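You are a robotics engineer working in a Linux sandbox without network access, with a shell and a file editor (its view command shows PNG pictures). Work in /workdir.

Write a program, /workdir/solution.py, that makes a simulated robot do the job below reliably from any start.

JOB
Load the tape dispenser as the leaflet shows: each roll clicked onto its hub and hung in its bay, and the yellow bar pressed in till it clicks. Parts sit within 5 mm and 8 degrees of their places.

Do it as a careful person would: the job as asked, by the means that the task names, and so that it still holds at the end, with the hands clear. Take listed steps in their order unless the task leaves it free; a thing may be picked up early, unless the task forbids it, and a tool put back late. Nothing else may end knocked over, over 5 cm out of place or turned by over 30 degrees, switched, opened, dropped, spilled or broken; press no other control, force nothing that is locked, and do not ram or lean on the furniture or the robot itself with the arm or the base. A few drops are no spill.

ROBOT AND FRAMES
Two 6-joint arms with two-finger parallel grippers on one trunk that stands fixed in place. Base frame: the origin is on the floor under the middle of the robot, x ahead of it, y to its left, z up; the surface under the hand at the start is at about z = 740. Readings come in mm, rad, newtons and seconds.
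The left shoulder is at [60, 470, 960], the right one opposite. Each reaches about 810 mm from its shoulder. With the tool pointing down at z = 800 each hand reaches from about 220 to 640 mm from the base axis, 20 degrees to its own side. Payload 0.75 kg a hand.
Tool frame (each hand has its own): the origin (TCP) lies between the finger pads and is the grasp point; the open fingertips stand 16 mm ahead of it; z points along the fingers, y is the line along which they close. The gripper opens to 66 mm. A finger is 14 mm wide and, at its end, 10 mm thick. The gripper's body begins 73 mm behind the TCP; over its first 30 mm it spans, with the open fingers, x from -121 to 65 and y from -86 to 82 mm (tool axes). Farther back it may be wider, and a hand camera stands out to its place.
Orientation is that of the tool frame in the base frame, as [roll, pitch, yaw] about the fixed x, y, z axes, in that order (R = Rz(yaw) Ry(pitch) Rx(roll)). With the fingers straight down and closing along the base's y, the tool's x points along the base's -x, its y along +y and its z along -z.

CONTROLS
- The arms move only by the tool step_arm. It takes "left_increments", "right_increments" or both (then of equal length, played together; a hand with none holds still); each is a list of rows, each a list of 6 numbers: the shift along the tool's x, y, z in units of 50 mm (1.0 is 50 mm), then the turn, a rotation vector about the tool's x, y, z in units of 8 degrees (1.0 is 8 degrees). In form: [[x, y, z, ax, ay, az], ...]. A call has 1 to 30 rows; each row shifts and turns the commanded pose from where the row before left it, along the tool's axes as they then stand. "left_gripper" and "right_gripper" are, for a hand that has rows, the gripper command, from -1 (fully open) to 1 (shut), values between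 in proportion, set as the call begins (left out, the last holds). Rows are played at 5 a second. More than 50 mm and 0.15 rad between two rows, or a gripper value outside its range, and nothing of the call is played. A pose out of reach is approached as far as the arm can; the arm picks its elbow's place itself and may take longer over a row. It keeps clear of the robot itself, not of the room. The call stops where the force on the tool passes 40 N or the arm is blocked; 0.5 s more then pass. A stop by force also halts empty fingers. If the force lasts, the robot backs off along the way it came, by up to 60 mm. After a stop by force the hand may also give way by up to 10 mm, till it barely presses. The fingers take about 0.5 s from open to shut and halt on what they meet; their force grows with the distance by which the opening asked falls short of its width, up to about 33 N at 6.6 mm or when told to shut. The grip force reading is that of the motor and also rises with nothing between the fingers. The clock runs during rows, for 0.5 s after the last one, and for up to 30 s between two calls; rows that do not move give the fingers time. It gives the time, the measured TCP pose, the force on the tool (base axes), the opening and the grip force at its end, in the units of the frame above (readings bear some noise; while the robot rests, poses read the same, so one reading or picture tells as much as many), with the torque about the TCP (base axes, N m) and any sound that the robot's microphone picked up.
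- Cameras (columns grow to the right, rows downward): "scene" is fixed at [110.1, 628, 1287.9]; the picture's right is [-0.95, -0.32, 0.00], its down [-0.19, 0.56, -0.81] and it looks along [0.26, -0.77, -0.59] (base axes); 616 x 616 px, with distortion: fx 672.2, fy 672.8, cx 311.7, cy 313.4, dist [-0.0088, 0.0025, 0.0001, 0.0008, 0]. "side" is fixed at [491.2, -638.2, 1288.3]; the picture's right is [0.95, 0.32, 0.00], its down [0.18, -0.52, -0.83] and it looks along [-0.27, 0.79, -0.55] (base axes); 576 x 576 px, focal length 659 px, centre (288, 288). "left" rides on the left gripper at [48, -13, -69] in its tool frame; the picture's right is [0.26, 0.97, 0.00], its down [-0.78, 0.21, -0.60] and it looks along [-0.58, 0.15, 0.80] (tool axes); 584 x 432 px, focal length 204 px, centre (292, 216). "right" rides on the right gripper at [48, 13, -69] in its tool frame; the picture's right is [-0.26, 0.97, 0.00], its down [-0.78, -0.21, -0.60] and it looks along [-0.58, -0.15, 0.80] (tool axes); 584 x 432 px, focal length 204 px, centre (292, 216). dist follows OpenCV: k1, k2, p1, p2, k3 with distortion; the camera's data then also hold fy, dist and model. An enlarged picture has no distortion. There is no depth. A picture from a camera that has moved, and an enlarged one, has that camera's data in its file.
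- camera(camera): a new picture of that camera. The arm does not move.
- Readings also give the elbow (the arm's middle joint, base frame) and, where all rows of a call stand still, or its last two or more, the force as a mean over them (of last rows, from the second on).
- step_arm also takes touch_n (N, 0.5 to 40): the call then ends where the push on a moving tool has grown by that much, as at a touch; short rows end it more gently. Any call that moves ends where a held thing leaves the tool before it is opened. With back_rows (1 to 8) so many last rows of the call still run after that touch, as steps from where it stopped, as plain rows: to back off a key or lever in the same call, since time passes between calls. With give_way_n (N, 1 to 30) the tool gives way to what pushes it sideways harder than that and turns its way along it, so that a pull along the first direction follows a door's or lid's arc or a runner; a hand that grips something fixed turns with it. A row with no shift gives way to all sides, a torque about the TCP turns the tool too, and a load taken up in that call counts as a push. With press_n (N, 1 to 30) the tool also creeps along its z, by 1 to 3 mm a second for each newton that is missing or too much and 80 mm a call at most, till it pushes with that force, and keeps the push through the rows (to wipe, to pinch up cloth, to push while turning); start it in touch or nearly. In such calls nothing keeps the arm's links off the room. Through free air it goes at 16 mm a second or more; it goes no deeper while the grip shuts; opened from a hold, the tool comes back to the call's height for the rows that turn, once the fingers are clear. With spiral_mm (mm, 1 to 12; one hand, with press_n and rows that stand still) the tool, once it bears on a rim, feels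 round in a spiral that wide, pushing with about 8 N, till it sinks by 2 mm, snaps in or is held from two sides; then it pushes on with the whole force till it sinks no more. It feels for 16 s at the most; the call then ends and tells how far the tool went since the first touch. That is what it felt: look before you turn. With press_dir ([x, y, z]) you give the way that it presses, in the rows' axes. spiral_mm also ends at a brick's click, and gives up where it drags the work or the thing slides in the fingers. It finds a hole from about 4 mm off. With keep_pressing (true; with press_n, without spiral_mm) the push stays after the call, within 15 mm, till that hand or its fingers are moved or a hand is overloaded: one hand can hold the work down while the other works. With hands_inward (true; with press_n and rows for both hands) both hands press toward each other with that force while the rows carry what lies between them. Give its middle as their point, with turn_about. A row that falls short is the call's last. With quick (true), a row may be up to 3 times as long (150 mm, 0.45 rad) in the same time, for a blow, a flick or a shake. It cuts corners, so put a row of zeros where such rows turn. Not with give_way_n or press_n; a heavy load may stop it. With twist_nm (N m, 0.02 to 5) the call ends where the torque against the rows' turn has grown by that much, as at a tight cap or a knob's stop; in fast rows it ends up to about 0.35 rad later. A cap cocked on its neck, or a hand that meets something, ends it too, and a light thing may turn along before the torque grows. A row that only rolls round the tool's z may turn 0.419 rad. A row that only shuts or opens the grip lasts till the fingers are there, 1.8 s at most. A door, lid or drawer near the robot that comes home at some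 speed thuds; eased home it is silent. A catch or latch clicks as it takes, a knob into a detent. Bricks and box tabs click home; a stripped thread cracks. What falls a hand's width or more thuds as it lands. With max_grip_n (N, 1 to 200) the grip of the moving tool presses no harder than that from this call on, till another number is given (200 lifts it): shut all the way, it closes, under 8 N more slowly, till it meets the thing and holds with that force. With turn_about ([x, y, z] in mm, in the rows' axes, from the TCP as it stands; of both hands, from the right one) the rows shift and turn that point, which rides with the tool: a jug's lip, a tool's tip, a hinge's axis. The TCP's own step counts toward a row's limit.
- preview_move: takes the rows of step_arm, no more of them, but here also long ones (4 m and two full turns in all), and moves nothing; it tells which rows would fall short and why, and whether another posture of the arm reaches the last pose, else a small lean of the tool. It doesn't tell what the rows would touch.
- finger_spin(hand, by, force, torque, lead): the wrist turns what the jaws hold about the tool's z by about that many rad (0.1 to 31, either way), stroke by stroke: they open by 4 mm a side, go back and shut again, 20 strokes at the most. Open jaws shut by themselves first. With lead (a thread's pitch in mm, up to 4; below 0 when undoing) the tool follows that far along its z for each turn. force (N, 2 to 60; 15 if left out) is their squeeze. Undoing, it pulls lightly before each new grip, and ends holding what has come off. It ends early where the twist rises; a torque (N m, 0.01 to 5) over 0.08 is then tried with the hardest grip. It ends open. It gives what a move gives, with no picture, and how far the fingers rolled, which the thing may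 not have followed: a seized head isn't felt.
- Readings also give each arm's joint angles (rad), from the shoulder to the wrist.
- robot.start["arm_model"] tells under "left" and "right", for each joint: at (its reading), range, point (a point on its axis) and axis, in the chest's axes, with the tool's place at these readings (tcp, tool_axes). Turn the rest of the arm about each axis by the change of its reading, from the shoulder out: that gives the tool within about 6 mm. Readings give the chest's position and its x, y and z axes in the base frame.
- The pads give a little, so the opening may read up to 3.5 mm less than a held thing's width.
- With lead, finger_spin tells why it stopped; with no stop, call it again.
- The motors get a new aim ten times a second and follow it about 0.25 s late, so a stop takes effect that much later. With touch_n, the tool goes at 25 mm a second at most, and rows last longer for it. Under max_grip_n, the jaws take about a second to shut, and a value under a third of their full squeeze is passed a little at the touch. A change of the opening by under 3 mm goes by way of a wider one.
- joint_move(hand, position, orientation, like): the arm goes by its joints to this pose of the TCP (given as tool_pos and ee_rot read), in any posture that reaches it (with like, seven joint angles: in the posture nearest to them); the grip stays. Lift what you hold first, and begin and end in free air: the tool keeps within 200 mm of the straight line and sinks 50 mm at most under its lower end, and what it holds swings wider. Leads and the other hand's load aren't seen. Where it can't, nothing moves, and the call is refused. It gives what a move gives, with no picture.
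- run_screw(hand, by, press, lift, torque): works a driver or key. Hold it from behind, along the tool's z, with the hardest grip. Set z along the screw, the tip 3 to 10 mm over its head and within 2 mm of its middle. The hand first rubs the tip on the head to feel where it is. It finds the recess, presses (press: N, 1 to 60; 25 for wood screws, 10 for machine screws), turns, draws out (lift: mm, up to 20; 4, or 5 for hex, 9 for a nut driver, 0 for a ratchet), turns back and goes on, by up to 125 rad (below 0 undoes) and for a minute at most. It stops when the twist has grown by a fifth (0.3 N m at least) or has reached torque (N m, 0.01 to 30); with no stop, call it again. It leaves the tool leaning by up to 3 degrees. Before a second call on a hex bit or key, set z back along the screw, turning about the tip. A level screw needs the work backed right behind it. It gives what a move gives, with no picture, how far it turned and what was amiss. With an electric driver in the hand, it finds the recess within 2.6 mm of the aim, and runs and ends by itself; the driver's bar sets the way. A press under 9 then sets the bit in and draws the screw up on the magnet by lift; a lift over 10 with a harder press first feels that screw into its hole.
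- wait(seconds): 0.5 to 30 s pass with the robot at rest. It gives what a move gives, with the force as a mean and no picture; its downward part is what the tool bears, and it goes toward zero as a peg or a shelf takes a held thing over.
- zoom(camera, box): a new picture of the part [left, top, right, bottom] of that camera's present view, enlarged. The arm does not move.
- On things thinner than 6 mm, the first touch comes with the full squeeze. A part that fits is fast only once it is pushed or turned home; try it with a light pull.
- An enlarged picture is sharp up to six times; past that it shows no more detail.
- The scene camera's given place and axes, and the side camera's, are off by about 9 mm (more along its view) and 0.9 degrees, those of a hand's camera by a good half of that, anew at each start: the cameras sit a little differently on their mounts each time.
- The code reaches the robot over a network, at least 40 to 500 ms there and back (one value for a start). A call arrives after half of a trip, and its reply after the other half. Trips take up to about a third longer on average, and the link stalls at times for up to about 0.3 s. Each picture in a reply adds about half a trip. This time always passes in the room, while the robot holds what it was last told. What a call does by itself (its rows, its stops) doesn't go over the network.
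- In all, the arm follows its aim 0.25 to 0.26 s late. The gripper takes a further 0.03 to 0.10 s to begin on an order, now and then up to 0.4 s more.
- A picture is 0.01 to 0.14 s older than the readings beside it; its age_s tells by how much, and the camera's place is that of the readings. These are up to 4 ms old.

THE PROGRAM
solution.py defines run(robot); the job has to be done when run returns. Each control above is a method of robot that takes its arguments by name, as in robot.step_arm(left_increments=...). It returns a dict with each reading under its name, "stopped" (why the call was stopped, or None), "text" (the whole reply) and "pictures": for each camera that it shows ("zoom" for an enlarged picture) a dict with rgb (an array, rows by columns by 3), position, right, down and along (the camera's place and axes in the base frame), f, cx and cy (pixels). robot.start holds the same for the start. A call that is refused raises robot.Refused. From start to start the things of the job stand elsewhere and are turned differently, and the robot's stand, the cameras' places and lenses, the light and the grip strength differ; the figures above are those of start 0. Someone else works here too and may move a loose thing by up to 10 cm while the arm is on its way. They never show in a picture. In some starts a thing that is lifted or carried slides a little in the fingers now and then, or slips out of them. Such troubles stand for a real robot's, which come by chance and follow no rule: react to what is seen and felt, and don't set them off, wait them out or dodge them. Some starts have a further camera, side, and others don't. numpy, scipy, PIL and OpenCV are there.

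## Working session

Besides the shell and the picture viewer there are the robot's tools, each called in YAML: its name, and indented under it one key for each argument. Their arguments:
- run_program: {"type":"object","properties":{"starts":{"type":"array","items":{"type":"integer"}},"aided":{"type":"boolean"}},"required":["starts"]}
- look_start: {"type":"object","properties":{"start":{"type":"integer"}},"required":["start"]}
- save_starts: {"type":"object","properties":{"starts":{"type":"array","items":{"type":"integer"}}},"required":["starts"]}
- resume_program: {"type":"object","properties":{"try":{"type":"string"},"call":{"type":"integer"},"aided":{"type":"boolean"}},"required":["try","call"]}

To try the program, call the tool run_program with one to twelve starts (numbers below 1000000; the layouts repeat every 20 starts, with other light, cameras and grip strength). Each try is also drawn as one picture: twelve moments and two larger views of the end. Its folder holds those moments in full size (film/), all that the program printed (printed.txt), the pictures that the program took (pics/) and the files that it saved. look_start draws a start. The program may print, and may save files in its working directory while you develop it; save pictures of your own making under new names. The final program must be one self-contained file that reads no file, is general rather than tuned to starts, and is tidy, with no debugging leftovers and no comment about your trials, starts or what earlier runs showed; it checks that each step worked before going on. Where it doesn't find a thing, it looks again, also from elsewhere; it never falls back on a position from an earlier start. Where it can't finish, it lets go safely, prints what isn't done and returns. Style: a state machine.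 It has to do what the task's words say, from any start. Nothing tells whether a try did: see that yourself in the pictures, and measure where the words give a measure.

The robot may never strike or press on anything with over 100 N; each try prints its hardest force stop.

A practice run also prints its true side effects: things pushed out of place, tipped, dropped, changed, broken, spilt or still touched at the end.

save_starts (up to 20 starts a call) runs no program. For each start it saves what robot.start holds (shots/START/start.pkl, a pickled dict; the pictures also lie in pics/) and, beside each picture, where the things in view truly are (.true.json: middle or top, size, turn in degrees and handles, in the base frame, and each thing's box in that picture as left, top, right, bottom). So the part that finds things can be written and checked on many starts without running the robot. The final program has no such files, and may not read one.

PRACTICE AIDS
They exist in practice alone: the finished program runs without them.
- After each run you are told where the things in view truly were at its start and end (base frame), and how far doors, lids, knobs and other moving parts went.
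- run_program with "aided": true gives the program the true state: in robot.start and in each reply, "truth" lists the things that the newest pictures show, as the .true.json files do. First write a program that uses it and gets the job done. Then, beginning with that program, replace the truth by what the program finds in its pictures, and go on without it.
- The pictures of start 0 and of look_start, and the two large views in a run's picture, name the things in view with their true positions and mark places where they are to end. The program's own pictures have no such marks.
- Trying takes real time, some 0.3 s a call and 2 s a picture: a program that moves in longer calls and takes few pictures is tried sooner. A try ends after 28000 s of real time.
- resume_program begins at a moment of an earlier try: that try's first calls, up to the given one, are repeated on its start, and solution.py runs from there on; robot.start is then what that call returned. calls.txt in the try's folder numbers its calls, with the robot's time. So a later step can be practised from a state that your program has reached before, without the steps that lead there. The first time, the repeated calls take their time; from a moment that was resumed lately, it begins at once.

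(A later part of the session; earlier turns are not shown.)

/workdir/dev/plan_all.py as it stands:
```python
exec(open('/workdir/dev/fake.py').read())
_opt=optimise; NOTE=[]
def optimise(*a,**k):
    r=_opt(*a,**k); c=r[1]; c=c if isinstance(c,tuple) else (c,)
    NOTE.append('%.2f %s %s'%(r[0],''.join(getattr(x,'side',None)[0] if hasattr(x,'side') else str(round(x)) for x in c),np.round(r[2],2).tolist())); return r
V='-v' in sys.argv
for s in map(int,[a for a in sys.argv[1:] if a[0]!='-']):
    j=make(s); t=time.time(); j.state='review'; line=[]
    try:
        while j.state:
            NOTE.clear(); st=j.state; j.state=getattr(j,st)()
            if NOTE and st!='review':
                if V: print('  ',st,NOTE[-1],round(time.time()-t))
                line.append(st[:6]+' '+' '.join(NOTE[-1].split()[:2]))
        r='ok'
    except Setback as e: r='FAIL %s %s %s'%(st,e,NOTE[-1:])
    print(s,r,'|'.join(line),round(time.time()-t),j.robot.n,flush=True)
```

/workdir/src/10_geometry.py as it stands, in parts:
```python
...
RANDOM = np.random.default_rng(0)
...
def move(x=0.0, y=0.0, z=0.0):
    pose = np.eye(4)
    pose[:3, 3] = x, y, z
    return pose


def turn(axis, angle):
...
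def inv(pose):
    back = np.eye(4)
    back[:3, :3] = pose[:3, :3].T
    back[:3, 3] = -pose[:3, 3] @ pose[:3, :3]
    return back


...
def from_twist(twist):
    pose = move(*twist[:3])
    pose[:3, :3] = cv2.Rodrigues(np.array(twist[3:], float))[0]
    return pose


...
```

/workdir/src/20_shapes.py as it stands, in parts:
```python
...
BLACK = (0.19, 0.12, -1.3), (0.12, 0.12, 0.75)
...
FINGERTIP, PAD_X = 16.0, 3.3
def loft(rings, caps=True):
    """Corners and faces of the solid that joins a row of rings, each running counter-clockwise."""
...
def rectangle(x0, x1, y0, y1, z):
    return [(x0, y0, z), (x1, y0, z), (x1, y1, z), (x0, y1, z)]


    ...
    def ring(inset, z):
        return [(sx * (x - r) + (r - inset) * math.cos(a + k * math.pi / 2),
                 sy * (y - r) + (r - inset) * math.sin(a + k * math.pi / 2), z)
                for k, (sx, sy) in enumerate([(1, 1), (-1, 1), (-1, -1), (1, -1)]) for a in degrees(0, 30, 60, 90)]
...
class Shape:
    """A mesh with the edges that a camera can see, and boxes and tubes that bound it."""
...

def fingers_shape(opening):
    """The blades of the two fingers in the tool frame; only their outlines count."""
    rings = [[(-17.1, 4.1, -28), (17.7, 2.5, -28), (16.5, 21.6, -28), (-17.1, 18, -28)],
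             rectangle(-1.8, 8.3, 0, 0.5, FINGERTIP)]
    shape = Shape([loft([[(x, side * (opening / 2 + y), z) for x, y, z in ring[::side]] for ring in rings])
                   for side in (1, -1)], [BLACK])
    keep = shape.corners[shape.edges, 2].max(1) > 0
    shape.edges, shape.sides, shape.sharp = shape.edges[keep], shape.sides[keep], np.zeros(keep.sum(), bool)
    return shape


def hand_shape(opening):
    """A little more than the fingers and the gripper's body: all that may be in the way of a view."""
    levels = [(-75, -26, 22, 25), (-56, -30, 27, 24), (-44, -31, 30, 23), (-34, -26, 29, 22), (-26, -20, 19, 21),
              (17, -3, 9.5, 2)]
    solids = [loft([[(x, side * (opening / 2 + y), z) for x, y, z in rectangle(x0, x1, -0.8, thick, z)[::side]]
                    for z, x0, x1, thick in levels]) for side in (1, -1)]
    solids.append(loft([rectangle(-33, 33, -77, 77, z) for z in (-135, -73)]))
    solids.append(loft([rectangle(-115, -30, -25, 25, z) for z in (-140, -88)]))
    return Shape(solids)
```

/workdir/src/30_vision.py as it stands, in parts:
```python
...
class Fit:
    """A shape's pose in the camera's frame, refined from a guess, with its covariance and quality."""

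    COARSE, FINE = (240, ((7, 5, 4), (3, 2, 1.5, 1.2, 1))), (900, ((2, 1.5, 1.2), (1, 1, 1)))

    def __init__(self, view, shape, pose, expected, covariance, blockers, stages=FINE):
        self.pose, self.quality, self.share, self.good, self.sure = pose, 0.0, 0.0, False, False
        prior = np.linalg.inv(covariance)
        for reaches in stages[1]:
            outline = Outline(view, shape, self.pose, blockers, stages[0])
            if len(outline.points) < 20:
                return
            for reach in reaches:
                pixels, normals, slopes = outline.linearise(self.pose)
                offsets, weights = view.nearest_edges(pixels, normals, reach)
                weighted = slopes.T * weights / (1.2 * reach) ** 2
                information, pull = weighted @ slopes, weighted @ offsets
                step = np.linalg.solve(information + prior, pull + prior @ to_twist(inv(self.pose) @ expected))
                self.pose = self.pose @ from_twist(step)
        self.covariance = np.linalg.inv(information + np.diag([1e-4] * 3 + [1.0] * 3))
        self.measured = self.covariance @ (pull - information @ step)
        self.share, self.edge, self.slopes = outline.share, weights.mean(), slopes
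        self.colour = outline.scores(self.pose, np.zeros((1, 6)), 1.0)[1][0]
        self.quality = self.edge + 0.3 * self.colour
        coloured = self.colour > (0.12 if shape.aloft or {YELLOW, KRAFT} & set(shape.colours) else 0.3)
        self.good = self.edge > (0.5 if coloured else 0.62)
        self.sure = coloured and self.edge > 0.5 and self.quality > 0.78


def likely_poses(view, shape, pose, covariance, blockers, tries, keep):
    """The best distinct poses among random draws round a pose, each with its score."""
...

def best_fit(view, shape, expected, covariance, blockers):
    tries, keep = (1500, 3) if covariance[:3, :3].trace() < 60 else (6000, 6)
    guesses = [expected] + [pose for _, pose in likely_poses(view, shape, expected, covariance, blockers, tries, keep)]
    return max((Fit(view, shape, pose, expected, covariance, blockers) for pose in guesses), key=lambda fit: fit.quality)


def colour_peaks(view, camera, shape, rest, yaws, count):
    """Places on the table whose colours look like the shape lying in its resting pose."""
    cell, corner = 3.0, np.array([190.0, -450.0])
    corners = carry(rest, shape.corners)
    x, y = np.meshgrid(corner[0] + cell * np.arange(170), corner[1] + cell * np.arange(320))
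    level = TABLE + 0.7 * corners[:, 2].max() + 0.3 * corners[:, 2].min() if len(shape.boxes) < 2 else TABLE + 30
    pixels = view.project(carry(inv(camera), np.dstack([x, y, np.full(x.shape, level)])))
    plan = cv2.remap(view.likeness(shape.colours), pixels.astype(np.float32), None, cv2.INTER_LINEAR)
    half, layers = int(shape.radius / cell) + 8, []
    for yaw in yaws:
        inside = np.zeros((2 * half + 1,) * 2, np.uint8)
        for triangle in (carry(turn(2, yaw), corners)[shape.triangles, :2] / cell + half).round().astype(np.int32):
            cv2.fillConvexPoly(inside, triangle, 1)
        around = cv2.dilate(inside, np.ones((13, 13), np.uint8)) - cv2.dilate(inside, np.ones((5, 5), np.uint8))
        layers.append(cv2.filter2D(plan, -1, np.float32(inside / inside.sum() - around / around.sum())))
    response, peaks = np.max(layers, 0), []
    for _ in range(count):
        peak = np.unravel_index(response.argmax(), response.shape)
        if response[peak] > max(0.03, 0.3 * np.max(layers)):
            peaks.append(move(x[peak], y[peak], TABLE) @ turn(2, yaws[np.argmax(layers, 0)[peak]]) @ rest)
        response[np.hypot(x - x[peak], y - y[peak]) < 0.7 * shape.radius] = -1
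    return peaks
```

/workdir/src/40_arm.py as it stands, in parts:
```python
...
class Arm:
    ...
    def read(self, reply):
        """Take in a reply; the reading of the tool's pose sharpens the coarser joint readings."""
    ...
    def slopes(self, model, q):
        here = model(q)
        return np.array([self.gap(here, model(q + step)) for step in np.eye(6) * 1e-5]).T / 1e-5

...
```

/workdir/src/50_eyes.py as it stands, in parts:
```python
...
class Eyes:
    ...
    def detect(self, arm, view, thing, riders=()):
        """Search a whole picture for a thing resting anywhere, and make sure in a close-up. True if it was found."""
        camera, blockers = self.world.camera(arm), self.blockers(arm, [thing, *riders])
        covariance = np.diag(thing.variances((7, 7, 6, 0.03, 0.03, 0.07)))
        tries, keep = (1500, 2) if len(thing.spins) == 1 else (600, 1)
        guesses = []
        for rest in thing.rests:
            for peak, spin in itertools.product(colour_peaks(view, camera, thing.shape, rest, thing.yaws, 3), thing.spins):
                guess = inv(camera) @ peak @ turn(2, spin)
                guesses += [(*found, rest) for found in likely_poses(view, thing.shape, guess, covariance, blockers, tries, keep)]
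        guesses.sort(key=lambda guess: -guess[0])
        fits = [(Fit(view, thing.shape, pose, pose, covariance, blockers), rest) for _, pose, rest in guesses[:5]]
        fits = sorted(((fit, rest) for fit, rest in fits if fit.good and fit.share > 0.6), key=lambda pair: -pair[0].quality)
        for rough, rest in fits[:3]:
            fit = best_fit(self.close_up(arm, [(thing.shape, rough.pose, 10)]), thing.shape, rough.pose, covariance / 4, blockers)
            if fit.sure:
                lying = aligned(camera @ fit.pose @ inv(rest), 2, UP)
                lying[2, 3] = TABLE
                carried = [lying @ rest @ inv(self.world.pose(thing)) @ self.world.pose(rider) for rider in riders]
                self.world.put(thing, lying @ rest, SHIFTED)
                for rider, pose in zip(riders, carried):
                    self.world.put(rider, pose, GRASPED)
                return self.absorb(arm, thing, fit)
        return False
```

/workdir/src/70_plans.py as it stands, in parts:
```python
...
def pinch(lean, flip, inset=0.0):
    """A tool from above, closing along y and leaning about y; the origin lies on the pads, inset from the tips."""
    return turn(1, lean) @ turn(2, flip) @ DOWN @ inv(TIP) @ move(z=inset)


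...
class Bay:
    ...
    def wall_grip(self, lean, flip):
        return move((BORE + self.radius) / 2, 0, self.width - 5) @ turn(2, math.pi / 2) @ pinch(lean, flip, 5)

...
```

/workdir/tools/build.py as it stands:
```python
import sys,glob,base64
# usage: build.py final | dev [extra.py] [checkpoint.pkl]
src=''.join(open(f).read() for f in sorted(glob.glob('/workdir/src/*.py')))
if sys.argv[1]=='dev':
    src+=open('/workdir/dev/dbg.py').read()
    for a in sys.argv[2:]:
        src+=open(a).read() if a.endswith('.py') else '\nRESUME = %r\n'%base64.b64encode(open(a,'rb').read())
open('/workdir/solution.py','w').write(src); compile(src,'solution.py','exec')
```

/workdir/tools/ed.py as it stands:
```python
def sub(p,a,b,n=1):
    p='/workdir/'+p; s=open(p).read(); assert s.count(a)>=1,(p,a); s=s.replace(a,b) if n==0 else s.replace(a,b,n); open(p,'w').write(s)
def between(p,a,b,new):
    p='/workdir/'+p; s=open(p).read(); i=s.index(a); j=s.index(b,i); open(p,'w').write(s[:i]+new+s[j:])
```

View /tmp/a.png

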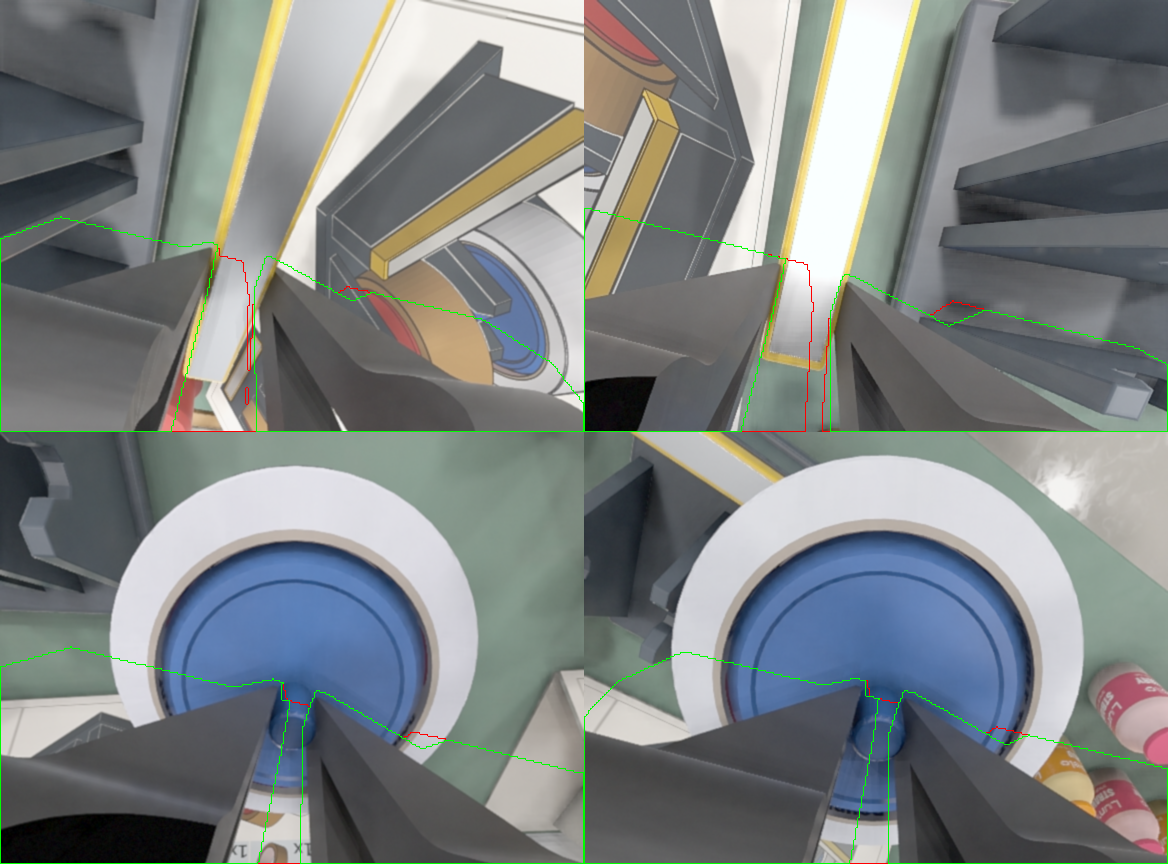

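```bash
cd /workdir; cat > /tmp/e.py <<'E'
exec(open('/workdir/tools/ed.py').read())
S='src/20_shapes.py'
between(S,"    levels = [(-75, -26","    solids.append(loft([rectangle(-33",'''    rings = [rectangle(-26, 22, 8, 25, -75), rectangle(-30, 27, 6, 24, -56), rectangle(-31, 30, 4.5, 23, -44),
             rectangle(-26, 29, 3.2, 22, -34), rectangle(-20, 19, 2, 21, -26), rectangle(-3, 9.5, -0.8, 2, 17)]
    solids = finger_pair(rings, opening)
''')
sub(S,'''    shape = Shape([loft([[(x, side * (opening / 2 + y), z) for x, y, z in ring[::side]] for ring in rings])
                   for side in (1, -1)], [BLACK])
''','''    shape = Shape(finger_pair(rings, opening), [BLACK])
''')
sub(S,'''def fingers_shape(''','''def finger_pair(rings, opening):
    return [loft([[(x, side * (opening / 2 + y), z) for x, y, z in ring[::side]] for ring in rings]) for side in (1, -1)]


def fingers_shape(''')
V='src/30_vision.py'
sub(V,'''    COARSE, FINE = (240, ((7, 5, 4), (3, 2, 1.5, 1.2, 1))), (900, ((2, 1.5, 1.2), (1, 1, 1)))
''','''    # How many points of the outline are used, and how many pixels each round of refinement reaches.
    WIDE, NEAR = (240, ((7, 5, 4), (3, 2, 1.5, 1.2, 1))), (240, ((3, 3, 2), (2, 1.5, 1.2, 1)))
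    FINE = 900, ((2, 1.5, 1.2), (1, 1, 1))
''')
between(V,"def best_fit(","def colour_peaks(",'''def best_fit(view, shape, expected, covariance, blockers):
    """Refine the likeliest guesses, then hop about the best, as it may have locked onto a neighbouring edge."""
    def refined(pose, stages):
        return Fit(view, shape, pose, expected, covariance, blockers, stages)
    tries, keep = (1500, 3) if covariance[:3, :3].trace() < 60 else (6000, 6)
    guesses = [expected] + [pose for _, pose in likely_poses(view, shape, expected, covariance, blockers, tries, keep)]
    best = max((refined(pose, stages) for pose in guesses for stages in (Fit.NEAR, Fit.WIDE)), key=lambda fit: fit.quality)
    idle = 0
    while best.quality > 0 and idle < 10:
        spread = np.linalg.inv(best.slopes.T @ best.slopes / (9 * len(best.slopes)) + np.linalg.inv(covariance))
        fit = refined(best.pose @ from_twist(np.linalg.cholesky(spread) @ RANDOM.normal(size=6)), Fit.NEAR if idle % 3 else Fit.WIDE)
        idle = 0 if fit.quality > best.quality + 0.02 else idle + 1
        best = fit if fit.quality > best.quality else best
    return refined(best.pose, Fit.FINE)


''')
sub('src/50_eyes.py',"Fit(view, thing.shape, pose, pose, covariance, blockers)","Fit(view, thing.shape, pose, pose, covariance, blockers, Fit.NEAR)")
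sub('src/70_plans.py',"@ turn(2, math.pi / 2) @ pinch(lean, flip, 5)","@ turn(2, math.pi / 2) @ pinch(lean, flip, 5) @ move(PAD_X)")
E
python /tmp/e.py; ls dev; grep -h "track . .* reel True" runs/018_start[1457]/log.txt | sed -E 's/ +/ /g; s/ sd \[.*//' | awk '{print}' | head -0; for r in 4 5 7; do grep -A1 "STATE hand_over" runs/018_start$r/log.txt | grep track| sed -E 's/ +/ /g; s/ sd \[.*//'; done
```

```text
an1.py
an2.py
an3.py
an4.py
an5.py
an6.py
an7.py
arm0.py
bal.py
bench.pkl
bench.py
dbg.py
disp.pkl
ef.py
exp1.py
exp2.py
exp3.py
fake.py
fit_disp0.py
fit_disp1.py
fit_fing.py
fit_fing2.py
fit_parts.py
kin.py
load.py
plan_all.py
refit.py
x1.py
x2.py
x3.py
144 track l white reel True e0.75 c0.60 sh0.53 su0 [0.4 0.1 1.4 0.1 0.4 0. ]
165 track r white reel True e0.79 c0.63 sh0.76 su0 [ 0.3 -0.2 -0. -0. -0.1 -0.1]
321 track r kraft reel True e0.73 c0.57 sh0.52 su0 [ 0.5 0.2 0.3 0.1 -1.2 -0. ]
134 track l white reel True e0.80 c0.58 sh0.50 su0 [-0.4 0.1 1.5 0.2 -0. -0. ]
154 track r white reel True e0.72 c0.64 sh0.82 su0 [ 0.2 -0.1 0. -0. 0. -0.1]
286 track r kraft reel True e0.70 c0.57 sh0.49 su1 [ 0.3 0.6 2. 0.6 -0.2 0. ]
130 track l white reel True e0.80 c0.63 sh0.49 su0 [ 0.3 -0.1 -0.1 -0.1 0.7 -0. ]
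150 track r white reel True e0.75 c0.65 sh0.79 su10 [ 0.6 0.1 -0.2 0.6 -0.5 -0.1]
280 track r kraft reel True e0.71 c0.58 sh0.52 su0 [ 0.2 0.4 0.3 0.4 -0.9 -0. ]
```

```bash
cd /workdir; python dev/plan_all.py 0 && python tools/build.py dev
```

```text
The dispenser is loaded.
0 ok pick_b 0.67 l3|pick_r 1.00 l0|set_ro 1.00 l|press_ 1.00 l0|lift_r 0.92 l0|hand_o 1.02 0|hang_r 0.82 0|pick_r 1.00 r0|set_ro 1.00 r|press_ 1.00 r3|lift_r 0.93 r0|hand_o 1.02 0|hang_r 0.83 0 57 236
```

run_program:
  starts: [8,9,10,11,12,13,14,15,16,17,18,19]
  aided: true

```text
start 8: the program ran to its end; ended at 744 s after 385 calls; force stops 0; side effects: none; picture: runs/019_start8/film.png
truly, at the start (base frame, mm): tape dispenser middle [404.0, 3.0, 785.0], turned -97.0 degrees; narrow hub middle [515.0, 150.0, 793.0], turned -90.0 degrees; wide hub middle [515.0, -130.0, 799.0], turned -90.0 degrees; double-sided tape roll middle [362.0, 158.0, 752.0], turned -179.0 degrees; kraft tape roll middle [357.0, -166.0, 758.0], turned 141.0 degrees; tape rest bar middle [531.0, 23.0, 753.0], turned -79.0 degrees; strawberry drink middle [362.0, 279.0, 782.0], turned -20.0 degrees; mango drink middle [432.0, 279.0, 782.0], turned -20.0 degrees; kraft snack box lid lip middle [345.0, -322.0, 744.0], turned to 12.0 degrees (shut 90.0, open 0.0); kraft snack box right lid corner flap middle [436.0, -322.0, 743.0], turned to -0.0 degrees (shut 90.0, open 0.0); kraft snack box left lid corner flap middle [254.0, -322.0, 743.0], turned to -0.0 degrees (shut 90.0, open 0.0); kraft snack box right lid tongue middle [437.0, -358.0, 744.0], turned to -0.0 degrees (shut 36.0, open 0.0); mango drink middle [362.0, 347.0, 782.0], turned -90.0 degrees; kraft snack box left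 lid tongue middle [253.0, -358.0, 744.0], turned to -0.0 degrees (shut 36.0, open 0.0); kraft snack box lid middle [345.0, -395.0, 740.0], turned to -0.0 degrees (shut 90.0, open 0.0); kraft snack box right lid skirt middle [434.0, -396.0, 743.0], turned to 12.0 degrees (shut 90.0, open 0.0)
truly, at the end (base frame, mm): tape dispenser middle [404.0, 3.0, 785.0], turned -97.0 degrees; narrow hub middle [427.0, 38.0, 812.0], turned 173.0 degrees; wide hub middle [418.0, -29.0, 812.0], turned -7.0 degrees; double-sided tape roll middle [426.0, 37.0, 812.0], turned 173.0 degrees; kraft tape roll middle [418.0, -28.0, 812.0], turned 173.0 degrees; tape rest bar middle [341.0, 10.0, 807.0], turned -97.0 degrees; strawberry drink middle [362.0, 415.0, 782.0], turned -90.0 degrees; mango drink middle [362.0, 347.0, 782.0], turned -90.0 degrees; mango drink middle [432.0, 415.0, 782.0], turned -55.0 degrees; strawberry drink middle [432.0, 347.0, 782.0], turned -55.0 degrees; strawberry drink middle [362.0, 279.0, 782.0], turned -20.0 degrees; kraft snack box lid middle [345.0, -395.0, 740.0], turned to -0.0 degrees (shut 90.0, open 0.0); mango drink middle [432.0, 279.0, 782.0], turned -20.0 degrees; kraft snack box lid lip middle [345.0, -322.0, 744.0], turned to 12.0 degrees (shut 90.0, open 0.0); kraft snack box left lid skirt middle [256.0, -396.0, 743.0], turned to 12.0 degrees (shut 90.0, open 0.0); strawberry drink middle [502.0, 415.0, 782.0], turned 15.0 degrees
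truly, parts that move: kraft snack box lid lip turns from 90 (shut) to 0 (open) degrees: 12 at the start, 12 to 12 on the way, 12 at the end; kraft snack box right lid corner flap turns from 90 (shut) to 0 (open) degrees: -0 at the start, -0 to -0 on the way, -0 at the end; kraft snack box left lid corner flap turns from 90 (shut) to 0 (open) degrees: -0 at the start, -0 to -0 on the way, -0 at the end; kraft snack box right lid tongue turns from 36 (shut) to 0 (open) degrees: -0 at the start, -0 to -0 on the way, -0 at the end; kraft snack box left lid tongue turns from 36 (shut) to 0 (open) degrees: -0 at the start, -0 to -0 on the way, -0 at the end; kraft snack box lid turns from 90 (shut) to 0 (open) degrees: -0 at the start, -0 to -0 on the way, -0 at the end; kraft snack box right lid skirt turns from 90 (shut) to 0 (open) degrees: 12 at the start, 12 to 12 on the way, 12 at the end; kraft snack box left lid skirt turns from 90 (shut) to 0 (open) degrees: 12 at the start, 12 to 12 on the way, 12 at the end
Setback: the right arm was refused a move: it found no way there; nothing moved.
Setback: the kraft roll slipped from the right hand.
Setback: the left arm was stopped: stopped in row 1 (right hand): the held thing left the tool; the commanded pose is now the measured one.
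Setback: something is in the way of the right hand.
The dispenser is loaded.

start 9: the program ran to its end; ended at 597 s after 336 calls; force stops 0; side effects: none; picture: runs/019_start9/film.png
truly, at the start (base frame, mm): tape dispenser middle [380.0, 11.0, 785.0], turned -97.0 degrees; narrow hub middle [465.0, 150.0, 793.0], turned -90.0 degrees; wide hub middle [465.0, -130.0, 799.0], turned -90.0 degrees; double-sided tape roll middle [341.0, 169.0, 752.0], turned -8.0 degrees; kraft tape roll middle [318.0, -151.0, 758.0], turned 40.0 degrees; tape rest bar middle [497.0, 14.0, 753.0], turned -91.0 degrees; strawberry drink middle [312.0, 279.0, 782.0], turned -20.0 degrees; kraft snack box lid lip middle [295.0, -322.0, 744.0], turned to 12.0 degrees (shut 90.0, open 0.0); kraft snack box right lid corner flap middle [386.0, -322.0, 743.0], turned to -0.0 degrees (shut 90.0, open 0.0); mango drink middle [382.0, 279.0, 782.0], turned -20.0 degrees; kraft snack box left lid corner flap middle [204.0, -322.0, 743.0], turned to -0.0 degrees (shut 90.0, open 0.0); kraft snack box right lid tongue middle [387.0, -358.0, 744.0], turned to -0.0 degrees (shut 36.0, open 0.0); kraft snack box left lid tongue middle [203.0, -358.0, 744.0], turned to -0.0 degrees (shut 36.0, open 0.0); mango drink middle [312.0, 347.0, 782.0], turned -90.0 degrees; kraft snack box lid middle [295.0, -395.0, 740.0], turned to -0.0 degrees (shut 90.0, open 0.0); kraft snack box right lid skirt middle [384.0, -396.0, 743.0], turned to 12.0 degrees (shut 90.0, open 0.0)
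truly, at the end (base frame, mm): tape dispenser middle [380.0, 11.0, 785.0], turned -97.0 degrees; narrow hub middle [401.0, 46.0, 812.0], turned 173.0 degrees; wide hub middle [393.0, -23.0, 812.0], turned -7.0 degrees; double-sided tape roll middle [401.0, 44.0, 812.0], turned 173.0 degrees; kraft tape roll middle [393.0, -22.0, 812.0], turned 173.0 degrees; tape rest bar middle [316.0, 19.0, 807.0], turned -97.0 degrees; strawberry drink middle [312.0, 415.0, 782.0], turned -90.0 degrees; mango drink middle [382.0, 415.0, 782.0], turned -55.0 degrees; mango drink middle [312.0, 347.0, 782.0], turned -90.0 degrees; strawberry drink middle [382.0, 347.0, 782.0], turned -55.0 degrees; strawberry drink middle [452.0, 415.0, 782.0], turned 15.0 degrees; strawberry drink middle [312.0, 279.0, 782.0], turned -20.0 degrees; mango drink middle [452.0, 347.0, 782.0], turned 15.0 degrees; mango drink middle [382.0, 279.0, 782.0], turned -20.0 degrees; kraft snack box right lid skirt middle [384.0, -396.0, 743.0], turned to 12.0 degrees (shut 90.0, open 0.0); kraft snack box right lid tongue middle [387.0, -358.0, 744.0], turned to -0.0 degrees (shut 36.0, open 0.0)
truly, parts that move: kraft snack box lid lip turns from 90 (shut) to 0 (open) degrees: 12 at the start, 12 to 12 on the way, 12 at the end; kraft snack box right lid corner flap turns from 90 (shut) to 0 (open) degrees: -0 at the start, -0 to -0 on the way, -0 at the end; kraft snack box left lid corner flap turns from 90 (shut) to 0 (open) degrees: -0 at the start, -0 to -0 on the way, -0 at the end; kraft snack box right lid tongue turns from 36 (shut) to 0 (open) degrees: -0 at the start, -0 to -0 on the way, -0 at the end; kraft snack box left lid tongue turns from 36 (shut) to 0 (open) degrees: -0 at the start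, -0 to -0 on the way, -0 at the end; kraft snack box lid turns from 90 (shut) to 0 (open) degrees: -0 at the start, -0 to -0 on the way, -0 at the end; kraft snack box right lid skirt turns from 90 (shut) to 0 (open) degrees: 12 at the start, 12 to 12 on the way, 12 at the end; kraft snack box back wall turns from 90 (shut) to 0 (open) degrees: -0 at the start, -0 to -0 on the way, -0 at the end
The dispenser is loaded.

start 10: the program ran to its end; ended at 605 s after 351 calls; force stops 0; side effects: none; picture: runs/019_start10/film.png
truly, at the start (base frame, mm): tape dispenser middle [424.0, 110.0, 785.0], turned -90.0 degrees; narrow hub middle [515.0, 250.0, 793.0], turned -90.0 degrees; wide hub middle [515.0, -30.0, 799.0], turned -90.0 degrees; double-sided tape roll middle [385.0, 273.0, 752.0], turned -73.0 degrees; kraft tape roll middle [382.0, -50.0, 758.0], turned 49.0 degrees; tape rest bar middle [549.0, 101.0, 753.0], turned -98.0 degrees; strawberry drink middle [362.0, 379.0, 782.0], turned -20.0 degrees; mango drink middle [432.0, 379.0, 782.0], turned -20.0 degrees; kraft snack box lid lip middle [345.0, -222.0, 744.0], turned to 12.0 degrees (shut 90.0, open 0.0); kraft snack box left lid corner flap middle [254.0, -222.0, 743.0], turned to -0.0 degrees (shut 90.0, open 0.0); kraft snack box right lid corner flap middle [436.0, -222.0, 743.0], turned to -0.0 degrees (shut 90.0, open 0.0); kraft snack box left lid tongue middle [253.0, -258.0, 744.0], turned to -0.0 degrees (shut 36.0, open 0.0); mango drink middle [362.0, 447.0, 782.0], turned -90.0 degrees; kraft snack box right lid tongue middle [437.0, -258.0, 744.0], turned to -0.0 degrees (shut 36.0, open 0.0); kraft snack box lid middle [345.0, -295.0, 740.0], turned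 to -0.0 degrees (shut 90.0, open 0.0); strawberry drink middle [432.0, 447.0, 782.0], turned -55.0 degrees
truly, at the end (base frame, mm): tape dispenser middle [424.0, 110.0, 785.0], turned -90.0 degrees; narrow hub middle [443.0, 147.0, 812.0], turned 0.0 degrees; wide hub middle [442.0, 78.0, 812.0], turned 0.0 degrees; double-sided tape roll middle [443.0, 145.0, 812.0], turned 0.0 degrees; kraft tape roll middle [442.0, 79.0, 812.0], turned -180.0 degrees; tape rest bar middle [360.0, 110.0, 807.0], turned -90.0 degrees; strawberry drink middle [362.0, 379.0, 782.0], turned -20.0 degrees; mango drink middle [362.0, 447.0, 782.0], turned -90.0 degrees; mango drink middle [432.0, 379.0, 782.0], turned -20.0 degrees; strawberry drink middle [432.0, 447.0, 782.0], turned -55.0 degrees; strawberry drink middle [362.0, 515.0, 782.0], turned -90.0 degrees; kraft snack box back wall middle [345.0, -386.0, 740.0], turned to -0.0 degrees (shut 90.0, open 0.0); mango drink middle [432.0, 515.0, 782.0], turned -55.0 degrees; kraft snack box middle [345.0, -475.0, 740.0], turned 0.0 degrees; kraft snack box left back corner flap middle [261.0, -390.0, 740.0], turned to 0.0 degrees (shut 90.0, open 0.0); kraft snack box left back tongue middle [229.0, -436.0, 750.0], turned to -0.0 degrees (shut 65.0, open 0.0)
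truly, parts that move: kraft snack box lid lip turns from 90 (shut) to 0 (open) degrees: 12 at the start, 12 to 12 on the way, 12 at the end; kraft snack box left lid corner flap turns from 90 (shut) to 0 (open) degrees: -0 at the start, -0 to -0 on the way, -0 at the end; kraft snack box right lid corner flap turns from 90 (shut) to 0 (open) degrees: -0 at the start, -0 to -0 on the way, -0 at the end; kraft snack box left lid tongue turns from 36 (shut) to 0 (open) degrees: -0 at the start, -0 to -0 on the way, -0 at the end; kraft snack box right lid tongue turns from 36 (shut) to 0 (open) degrees: -0 at the start, -0 to -0 on the way, -0 at the end; kraft snack box lid turns from 90 (shut) to 0 (open) degrees: -0 at the start, -0 to -0 on the way, -0 at the end; kraft snack box back wall turns from 90 (shut) to 0 (open) degrees: -0 at the start, -0 to -0 on the way, -0 at the end; kraft snack box left back corner flap turns from 90 (shut) to 0 (open) degrees: 0 at the start, 0 to 0 on the way, 0 at the end
The dispenser is loaded.

start 11: the program ran to its end; ended at 332 s after 195 calls; force stops 0; side effects: tape narrow hub is still touched; tape narrow roll is still touched; picture: runs/019_start11/film.png
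truly, at the start (base frame, mm): tape dispenser middle [371.0, 71.0, 785.0], turned -89.0 degrees; narrow hub middle [465.0, 200.0, 793.0], turned -90.0 degrees; wide hub middle [465.0, -80.0, 799.0], turned -90.0 degrees; double-sided tape roll middle [349.0, 217.0, 752.0], turned -90.0 degrees; kraft tape roll middle [328.0, -110.0, 758.0], turned 57.0 degrees; tape rest bar middle [479.0, 48.0, 753.0], turned -89.0 degrees; strawberry drink middle [312.0, 329.0, 782.0], turned -20.0 degrees; kraft snack box lid lip middle [295.0, -272.0, 744.0], turned to 12.0 degrees (shut 90.0, open 0.0); mango drink middle [382.0, 329.0, 782.0], turned -20.0 degrees; kraft snack box right lid corner flap middle [386.0, -272.0, 743.0], turned to -0.0 degrees (shut 90.0, open 0.0); kraft snack box left lid corner flap middle [204.0, -272.0, 743.0], turned to -0.0 degrees (shut 90.0, open 0.0); kraft snack box right lid tongue middle [387.0, -308.0, 744.0], turned to -0.0 degrees (shut 36.0, open 0.0); kraft snack box left lid tongue middle [203.0, -308.0, 744.0], turned to -0.0 degrees (shut 36.0, open 0.0); kraft snack box lid middle [295.0, -345.0, 740.0], turned to -0.0 degrees (shut 90.0, open 0.0); kraft snack box right lid skirt middle [384.0, -346.0, 743.0], turned to 12.0 degrees (shut 90.0, open 0.0); mango drink middle [312.0, 397.0, 782.0], turned -90.0 degrees
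truly, at the end (base frame, mm): tape dispenser middle [340.0, 29.0, 785.0], turned -90.0 degrees; narrow hub middle [355.0, 199.0, 969.0], turned -97.0 degrees; wide hub middle [465.0, -80.0, 799.0], turned -90.0 degrees; double-sided tape roll middle [355.0, 199.0, 971.0], turned -90.0 degrees; kraft tape roll middle [328.0, -110.0, 758.0], turned 57.0 degrees; tape rest bar middle [276.0, 29.0, 807.0], turned -90.0 degrees; strawberry drink middle [312.0, 329.0, 782.0], turned -20.0 degrees; mango drink middle [382.0, 329.0, 782.0], turned -20.0 degrees; mango drink middle [312.0, 397.0, 782.0], turned -90.0 degrees; strawberry drink middle [382.0, 397.0, 782.0], turned -55.0 degrees; strawberry drink middle [312.0, 465.0, 782.0], turned -90.0 degrees; mango drink middle [382.0, 465.0, 782.0], turned -55.0 degrees; mango drink middle [452.0, 397.0, 782.0], turned 15.0 degrees; strawberry drink middle [452.0, 465.0, 782.0], turned 15.0 degrees; leaflet middle [630.0, 53.0, 873.0], turned -90.0 degrees; kraft drinks carrier middle [355.0, 600.0, 765.0], turned -90.0 degrees
truly, parts that move: kraft snack box lid lip turns from 90 (shut) to 0 (open) degrees: 12 at the start, 12 to 12 on the way, 12 at the end; kraft snack box right lid corner flap turns from 90 (shut) to 0 (open) degrees: -0 at the start, -0 to -0 on the way, -0 at the end; kraft snack box left lid corner flap turns from 90 (shut) to 0 (open) degrees: -0 at the start, -0 to -0 on the way, -0 at the end; kraft snack box right lid tongue turns from 36 (shut) to 0 (open) degrees: -0 at the start, -0 to -0 on the way, -0 at the end; kraft snack box left lid tongue turns from 36 (shut) to 0 (open) degrees: -0 at the start, -0 to -0 on the way, -0 at the end; kraft snack box lid turns from 90 (shut) to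 0 (open) degrees: -0 at the start, -0 to -0 on the way, -0 at the end; kraft snack box right lid skirt turns from 90 (shut) to 0 (open) degrees: 12 at the start, 12 to 12 on the way, 12 at the end; kraft snack box back wall turns from 90 (shut) to 0 (open) degrees: -0 at the start, -0 to -0 on the way, -0 at the end
Setback: the dispenser is not where it was.
Setback: the right arm was refused a move: it found no way there; nothing moved.
Setback: the right arm was refused a move: it found no way there; nothing moved.
Setback: the right arm was refused a move: it found no way there; nothing moved.
Setback: the right arm was refused a move: it found no way there; nothing moved.
Setback: the right arm was refused a move: it found no way there; nothing moved.
Setback: the right arm was refused a move: it found no way there; nothing moved.
Setback: the right arm was refused a move: it found no way there; nothing moved.
Setback: the right arm was refused a move: it found no way there; nothing moved.
Setback: the right arm was refused a move: it found no way there; nothing moved.
Setback: the right arm was refused a move: it found no way there; nothing moved.
Setback: the right arm was refused a move: it found no way there; nothing moved.
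Setback: the right arm was refused a move: it found no way there; nothing moved.
Setback: the right arm was refused a move: it found no way there; nothing moved.
Not done: the white roll is not hung; the kraft roll is not hung.

start 12: the program ran to its end; ended at 211 s after 122 calls; force stops 0; side effects: none; picture: runs/019_start12/film.png
truly, at the start (base frame, mm): tape dispenser middle [319.0, 73.0, 785.0], turned -2.0 degrees; narrow hub middle [465.0, 200.0, 793.0], turned -90.0 degrees; wide hub middle [465.0, -80.0, 799.0], turned -90.0 degrees; double-sided tape roll middle [358.0, 233.0, 752.0], turned -91.0 degrees; kraft tape roll middle [345.0, -112.0, 758.0], turned -81.0 degrees; tape rest bar middle [419.0, 65.0, 753.0], turned -83.0 degrees; kraft snack box right lid corner flap middle [386.0, -272.0, 743.0], turned to -0.0 degrees (shut 90.0, open 0.0); kraft snack box lid lip middle [295.0, -272.0, 744.0], turned to 12.0 degrees (shut 90.0, open 0.0); kraft snack box right lid tongue middle [387.0, -308.0, 744.0], turned to -0.0 degrees (shut 36.0, open 0.0); kraft snack box right lid skirt middle [384.0, -346.0, 743.0], turned to 12.0 degrees (shut 90.0, open 0.0); kraft snack box lid middle [295.0, -345.0, 740.0], turned to -0.0 degrees (shut 90.0, open 0.0); kraft snack box left lid corner flap middle [204.0, -272.0, 743.0], turned to -0.0 degrees (shut 90.0, open 0.0); kraft snack box left lid tongue middle [203.0, -308.0, 744.0], turned to -0.0 degrees (shut 36.0, open 0.0); strawberry drink middle [312.0, 329.0, 782.0], turned -20.0 degrees; mango drink middle [382.0, 329.0, 782.0], turned -20.0 degrees; leaflet middle [627.0, 58.0, 873.0], turned -89.0 degrees
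truly, at the end (base frame, mm): tape dispenser middle [319.0, 73.0, 785.0], turned -2.0 degrees; narrow hub middle [465.0, 200.0, 793.0], turned -90.0 degrees; wide hub middle [465.0, -80.0, 799.0], turned -90.0 degrees; double-sided tape roll middle [358.0, 233.0, 752.0], turned -91.0 degrees; kraft tape roll middle [345.0, -112.0, 758.0], turned -81.0 degrees; tape rest bar middle [419.0, 65.0, 753.0], turned -83.0 degrees; mango drink middle [312.0, 397.0, 782.0], turned -90.0 degrees; strawberry drink middle [382.0, 397.0, 782.0], turned -55.0 degrees; strawberry drink middle [312.0, 465.0, 782.0], turned -90.0 degrees; mango drink middle [382.0, 465.0, 782.0], turned -55.0 degrees; strawberry drink middle [312.0, 329.0, 782.0], turned -20.0 degrees; mango drink middle [382.0, 329.0, 782.0], turned -20.0 degrees; mango drink middle [452.0, 397.0, 782.0], turned 15.0 degrees; strawberry drink middle [452.0, 465.0, 782.0], turned 15.0 degrees; kraft snack box right lid skirt middle [384.0, -346.0, 743.0], turned to 12.0 degrees (shut 90.0, open 0.0); kraft snack box right back corner flap middle [379.0, -440.0, 740.0], turned to 0.0 degrees (shut 90.0, open 0.0)
truly, parts that move: kraft snack box right lid corner flap turns from 90 (shut) to 0 (open) degrees: -0 at the start, -0 to -0 on the way, -0 at the end; kraft snack box lid lip turns from 90 (shut) to 0 (open) degrees: 12 at the start, 12 to 12 on the way, 12 at the end; kraft snack box right lid tongue turns from 36 (shut) to 0 (open) degrees: -0 at the start, -0 to -0 on the way, -0 at the end; kraft snack box right lid skirt turns from 90 (shut) to 0 (open) degrees: 12 at the start, 12 to 12 on the way, 12 at the end; kraft snack box lid turns from 90 (shut) to 0 (open) degrees: -0 at the start, -0 to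 -0 on the way, -0 at the end; kraft snack box left lid corner flap turns from 90 (shut) to 0 (open) degrees: -0 at the start, -0 to -0 on the way, -0 at the end; kraft snack box left lid tongue turns from 36 (shut) to 0 (open) degrees: -0 at the start, -0 to -0 on the way, -0 at the end; kraft snack box right back corner flap turns from 90 (shut) to 0 (open) degrees: 0 at the start, 0 to 0 on the way, 0 at the end
Not done: the bar is not pressed in; the white roll is not hung; the kraft roll is not hung.

start 13: the program ran to its end; ended at 735 s after 372 calls; force stops 0; side effects: none; picture: runs/019_start13/film.png
truly, at the start (base frame, mm): tape dispenser middle [444.0, 57.0, 785.0], turned -93.0 degrees; narrow hub middle [515.0, 200.0, 793.0], turned -90.0 degrees; wide hub middle [515.0, -80.0, 799.0], turned -90.0 degrees; double-sided tape roll middle [395.0, 217.0, 752.0], turned 7.0 degrees; kraft tape roll middle [373.0, -109.0, 758.0], turned -160.0 degrees; tape rest bar middle [552.0, 60.0, 753.0], turned -90.0 degrees; strawberry drink middle [362.0, 329.0, 782.0], turned -20.0 degrees; mango drink middle [432.0, 329.0, 782.0], turned -20.0 degrees; kraft snack box left lid corner flap middle [254.0, -272.0, 743.0], turned to -0.0 degrees (shut 90.0, open 0.0); kraft snack box lid lip middle [345.0, -272.0, 744.0], turned to 12.0 degrees (shut 90.0, open 0.0); mango drink middle [362.0, 397.0, 782.0], turned -90.0 degrees; kraft snack box left lid tongue middle [253.0, -308.0, 744.0], turned to -0.0 degrees (shut 36.0, open 0.0); strawberry drink middle [432.0, 397.0, 782.0], turned -55.0 degrees; kraft snack box right lid corner flap middle [436.0, -272.0, 743.0], turned to -0.0 degrees (shut 90.0, open 0.0); kraft snack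 box left lid skirt middle [256.0, -346.0, 743.0], turned to 12.0 degrees (shut 90.0, open 0.0); kraft snack box lid middle [345.0, -345.0, 740.0], turned to -0.0 degrees (shut 90.0, open 0.0)
truly, at the end (base frame, mm): tape dispenser middle [444.0, 57.0, 785.0], turned -93.0 degrees; narrow hub middle [464.0, 93.0, 812.0], turned -4.0 degrees; wide hub middle [460.0, 25.0, 812.0], turned -3.0 degrees; double-sided tape roll middle [463.0, 92.0, 812.0], turned -4.0 degrees; kraft tape roll middle [460.0, 26.0, 812.0], turned -3.0 degrees; tape rest bar middle [380.0, 61.0, 807.0], turned -93.0 degrees; mango drink middle [362.0, 397.0, 782.0], turned -90.0 degrees; strawberry drink middle [362.0, 465.0, 782.0], turned -90.0 degrees; strawberry drink middle [362.0, 329.0, 782.0], turned -20.0 degrees; strawberry drink middle [432.0, 397.0, 782.0], turned -55.0 degrees; mango drink middle [432.0, 465.0, 782.0], turned -55.0 degrees; mango drink middle [432.0, 329.0, 782.0], turned -20.0 degrees; kraft snack box back wall middle [345.0, -436.0, 740.0], turned to -0.0 degrees (shut 90.0, open 0.0); kraft snack box lid middle [345.0, -345.0, 740.0], turned to -0.0 degrees (shut 90.0, open 0.0); mango drink middle [502.0, 397.0, 782.0], turned 15.0 degrees; kraft snack box left back corner flap middle [261.0, -440.0, 740.0], turned to 0.0 degrees (shut 90.0, open 0.0)
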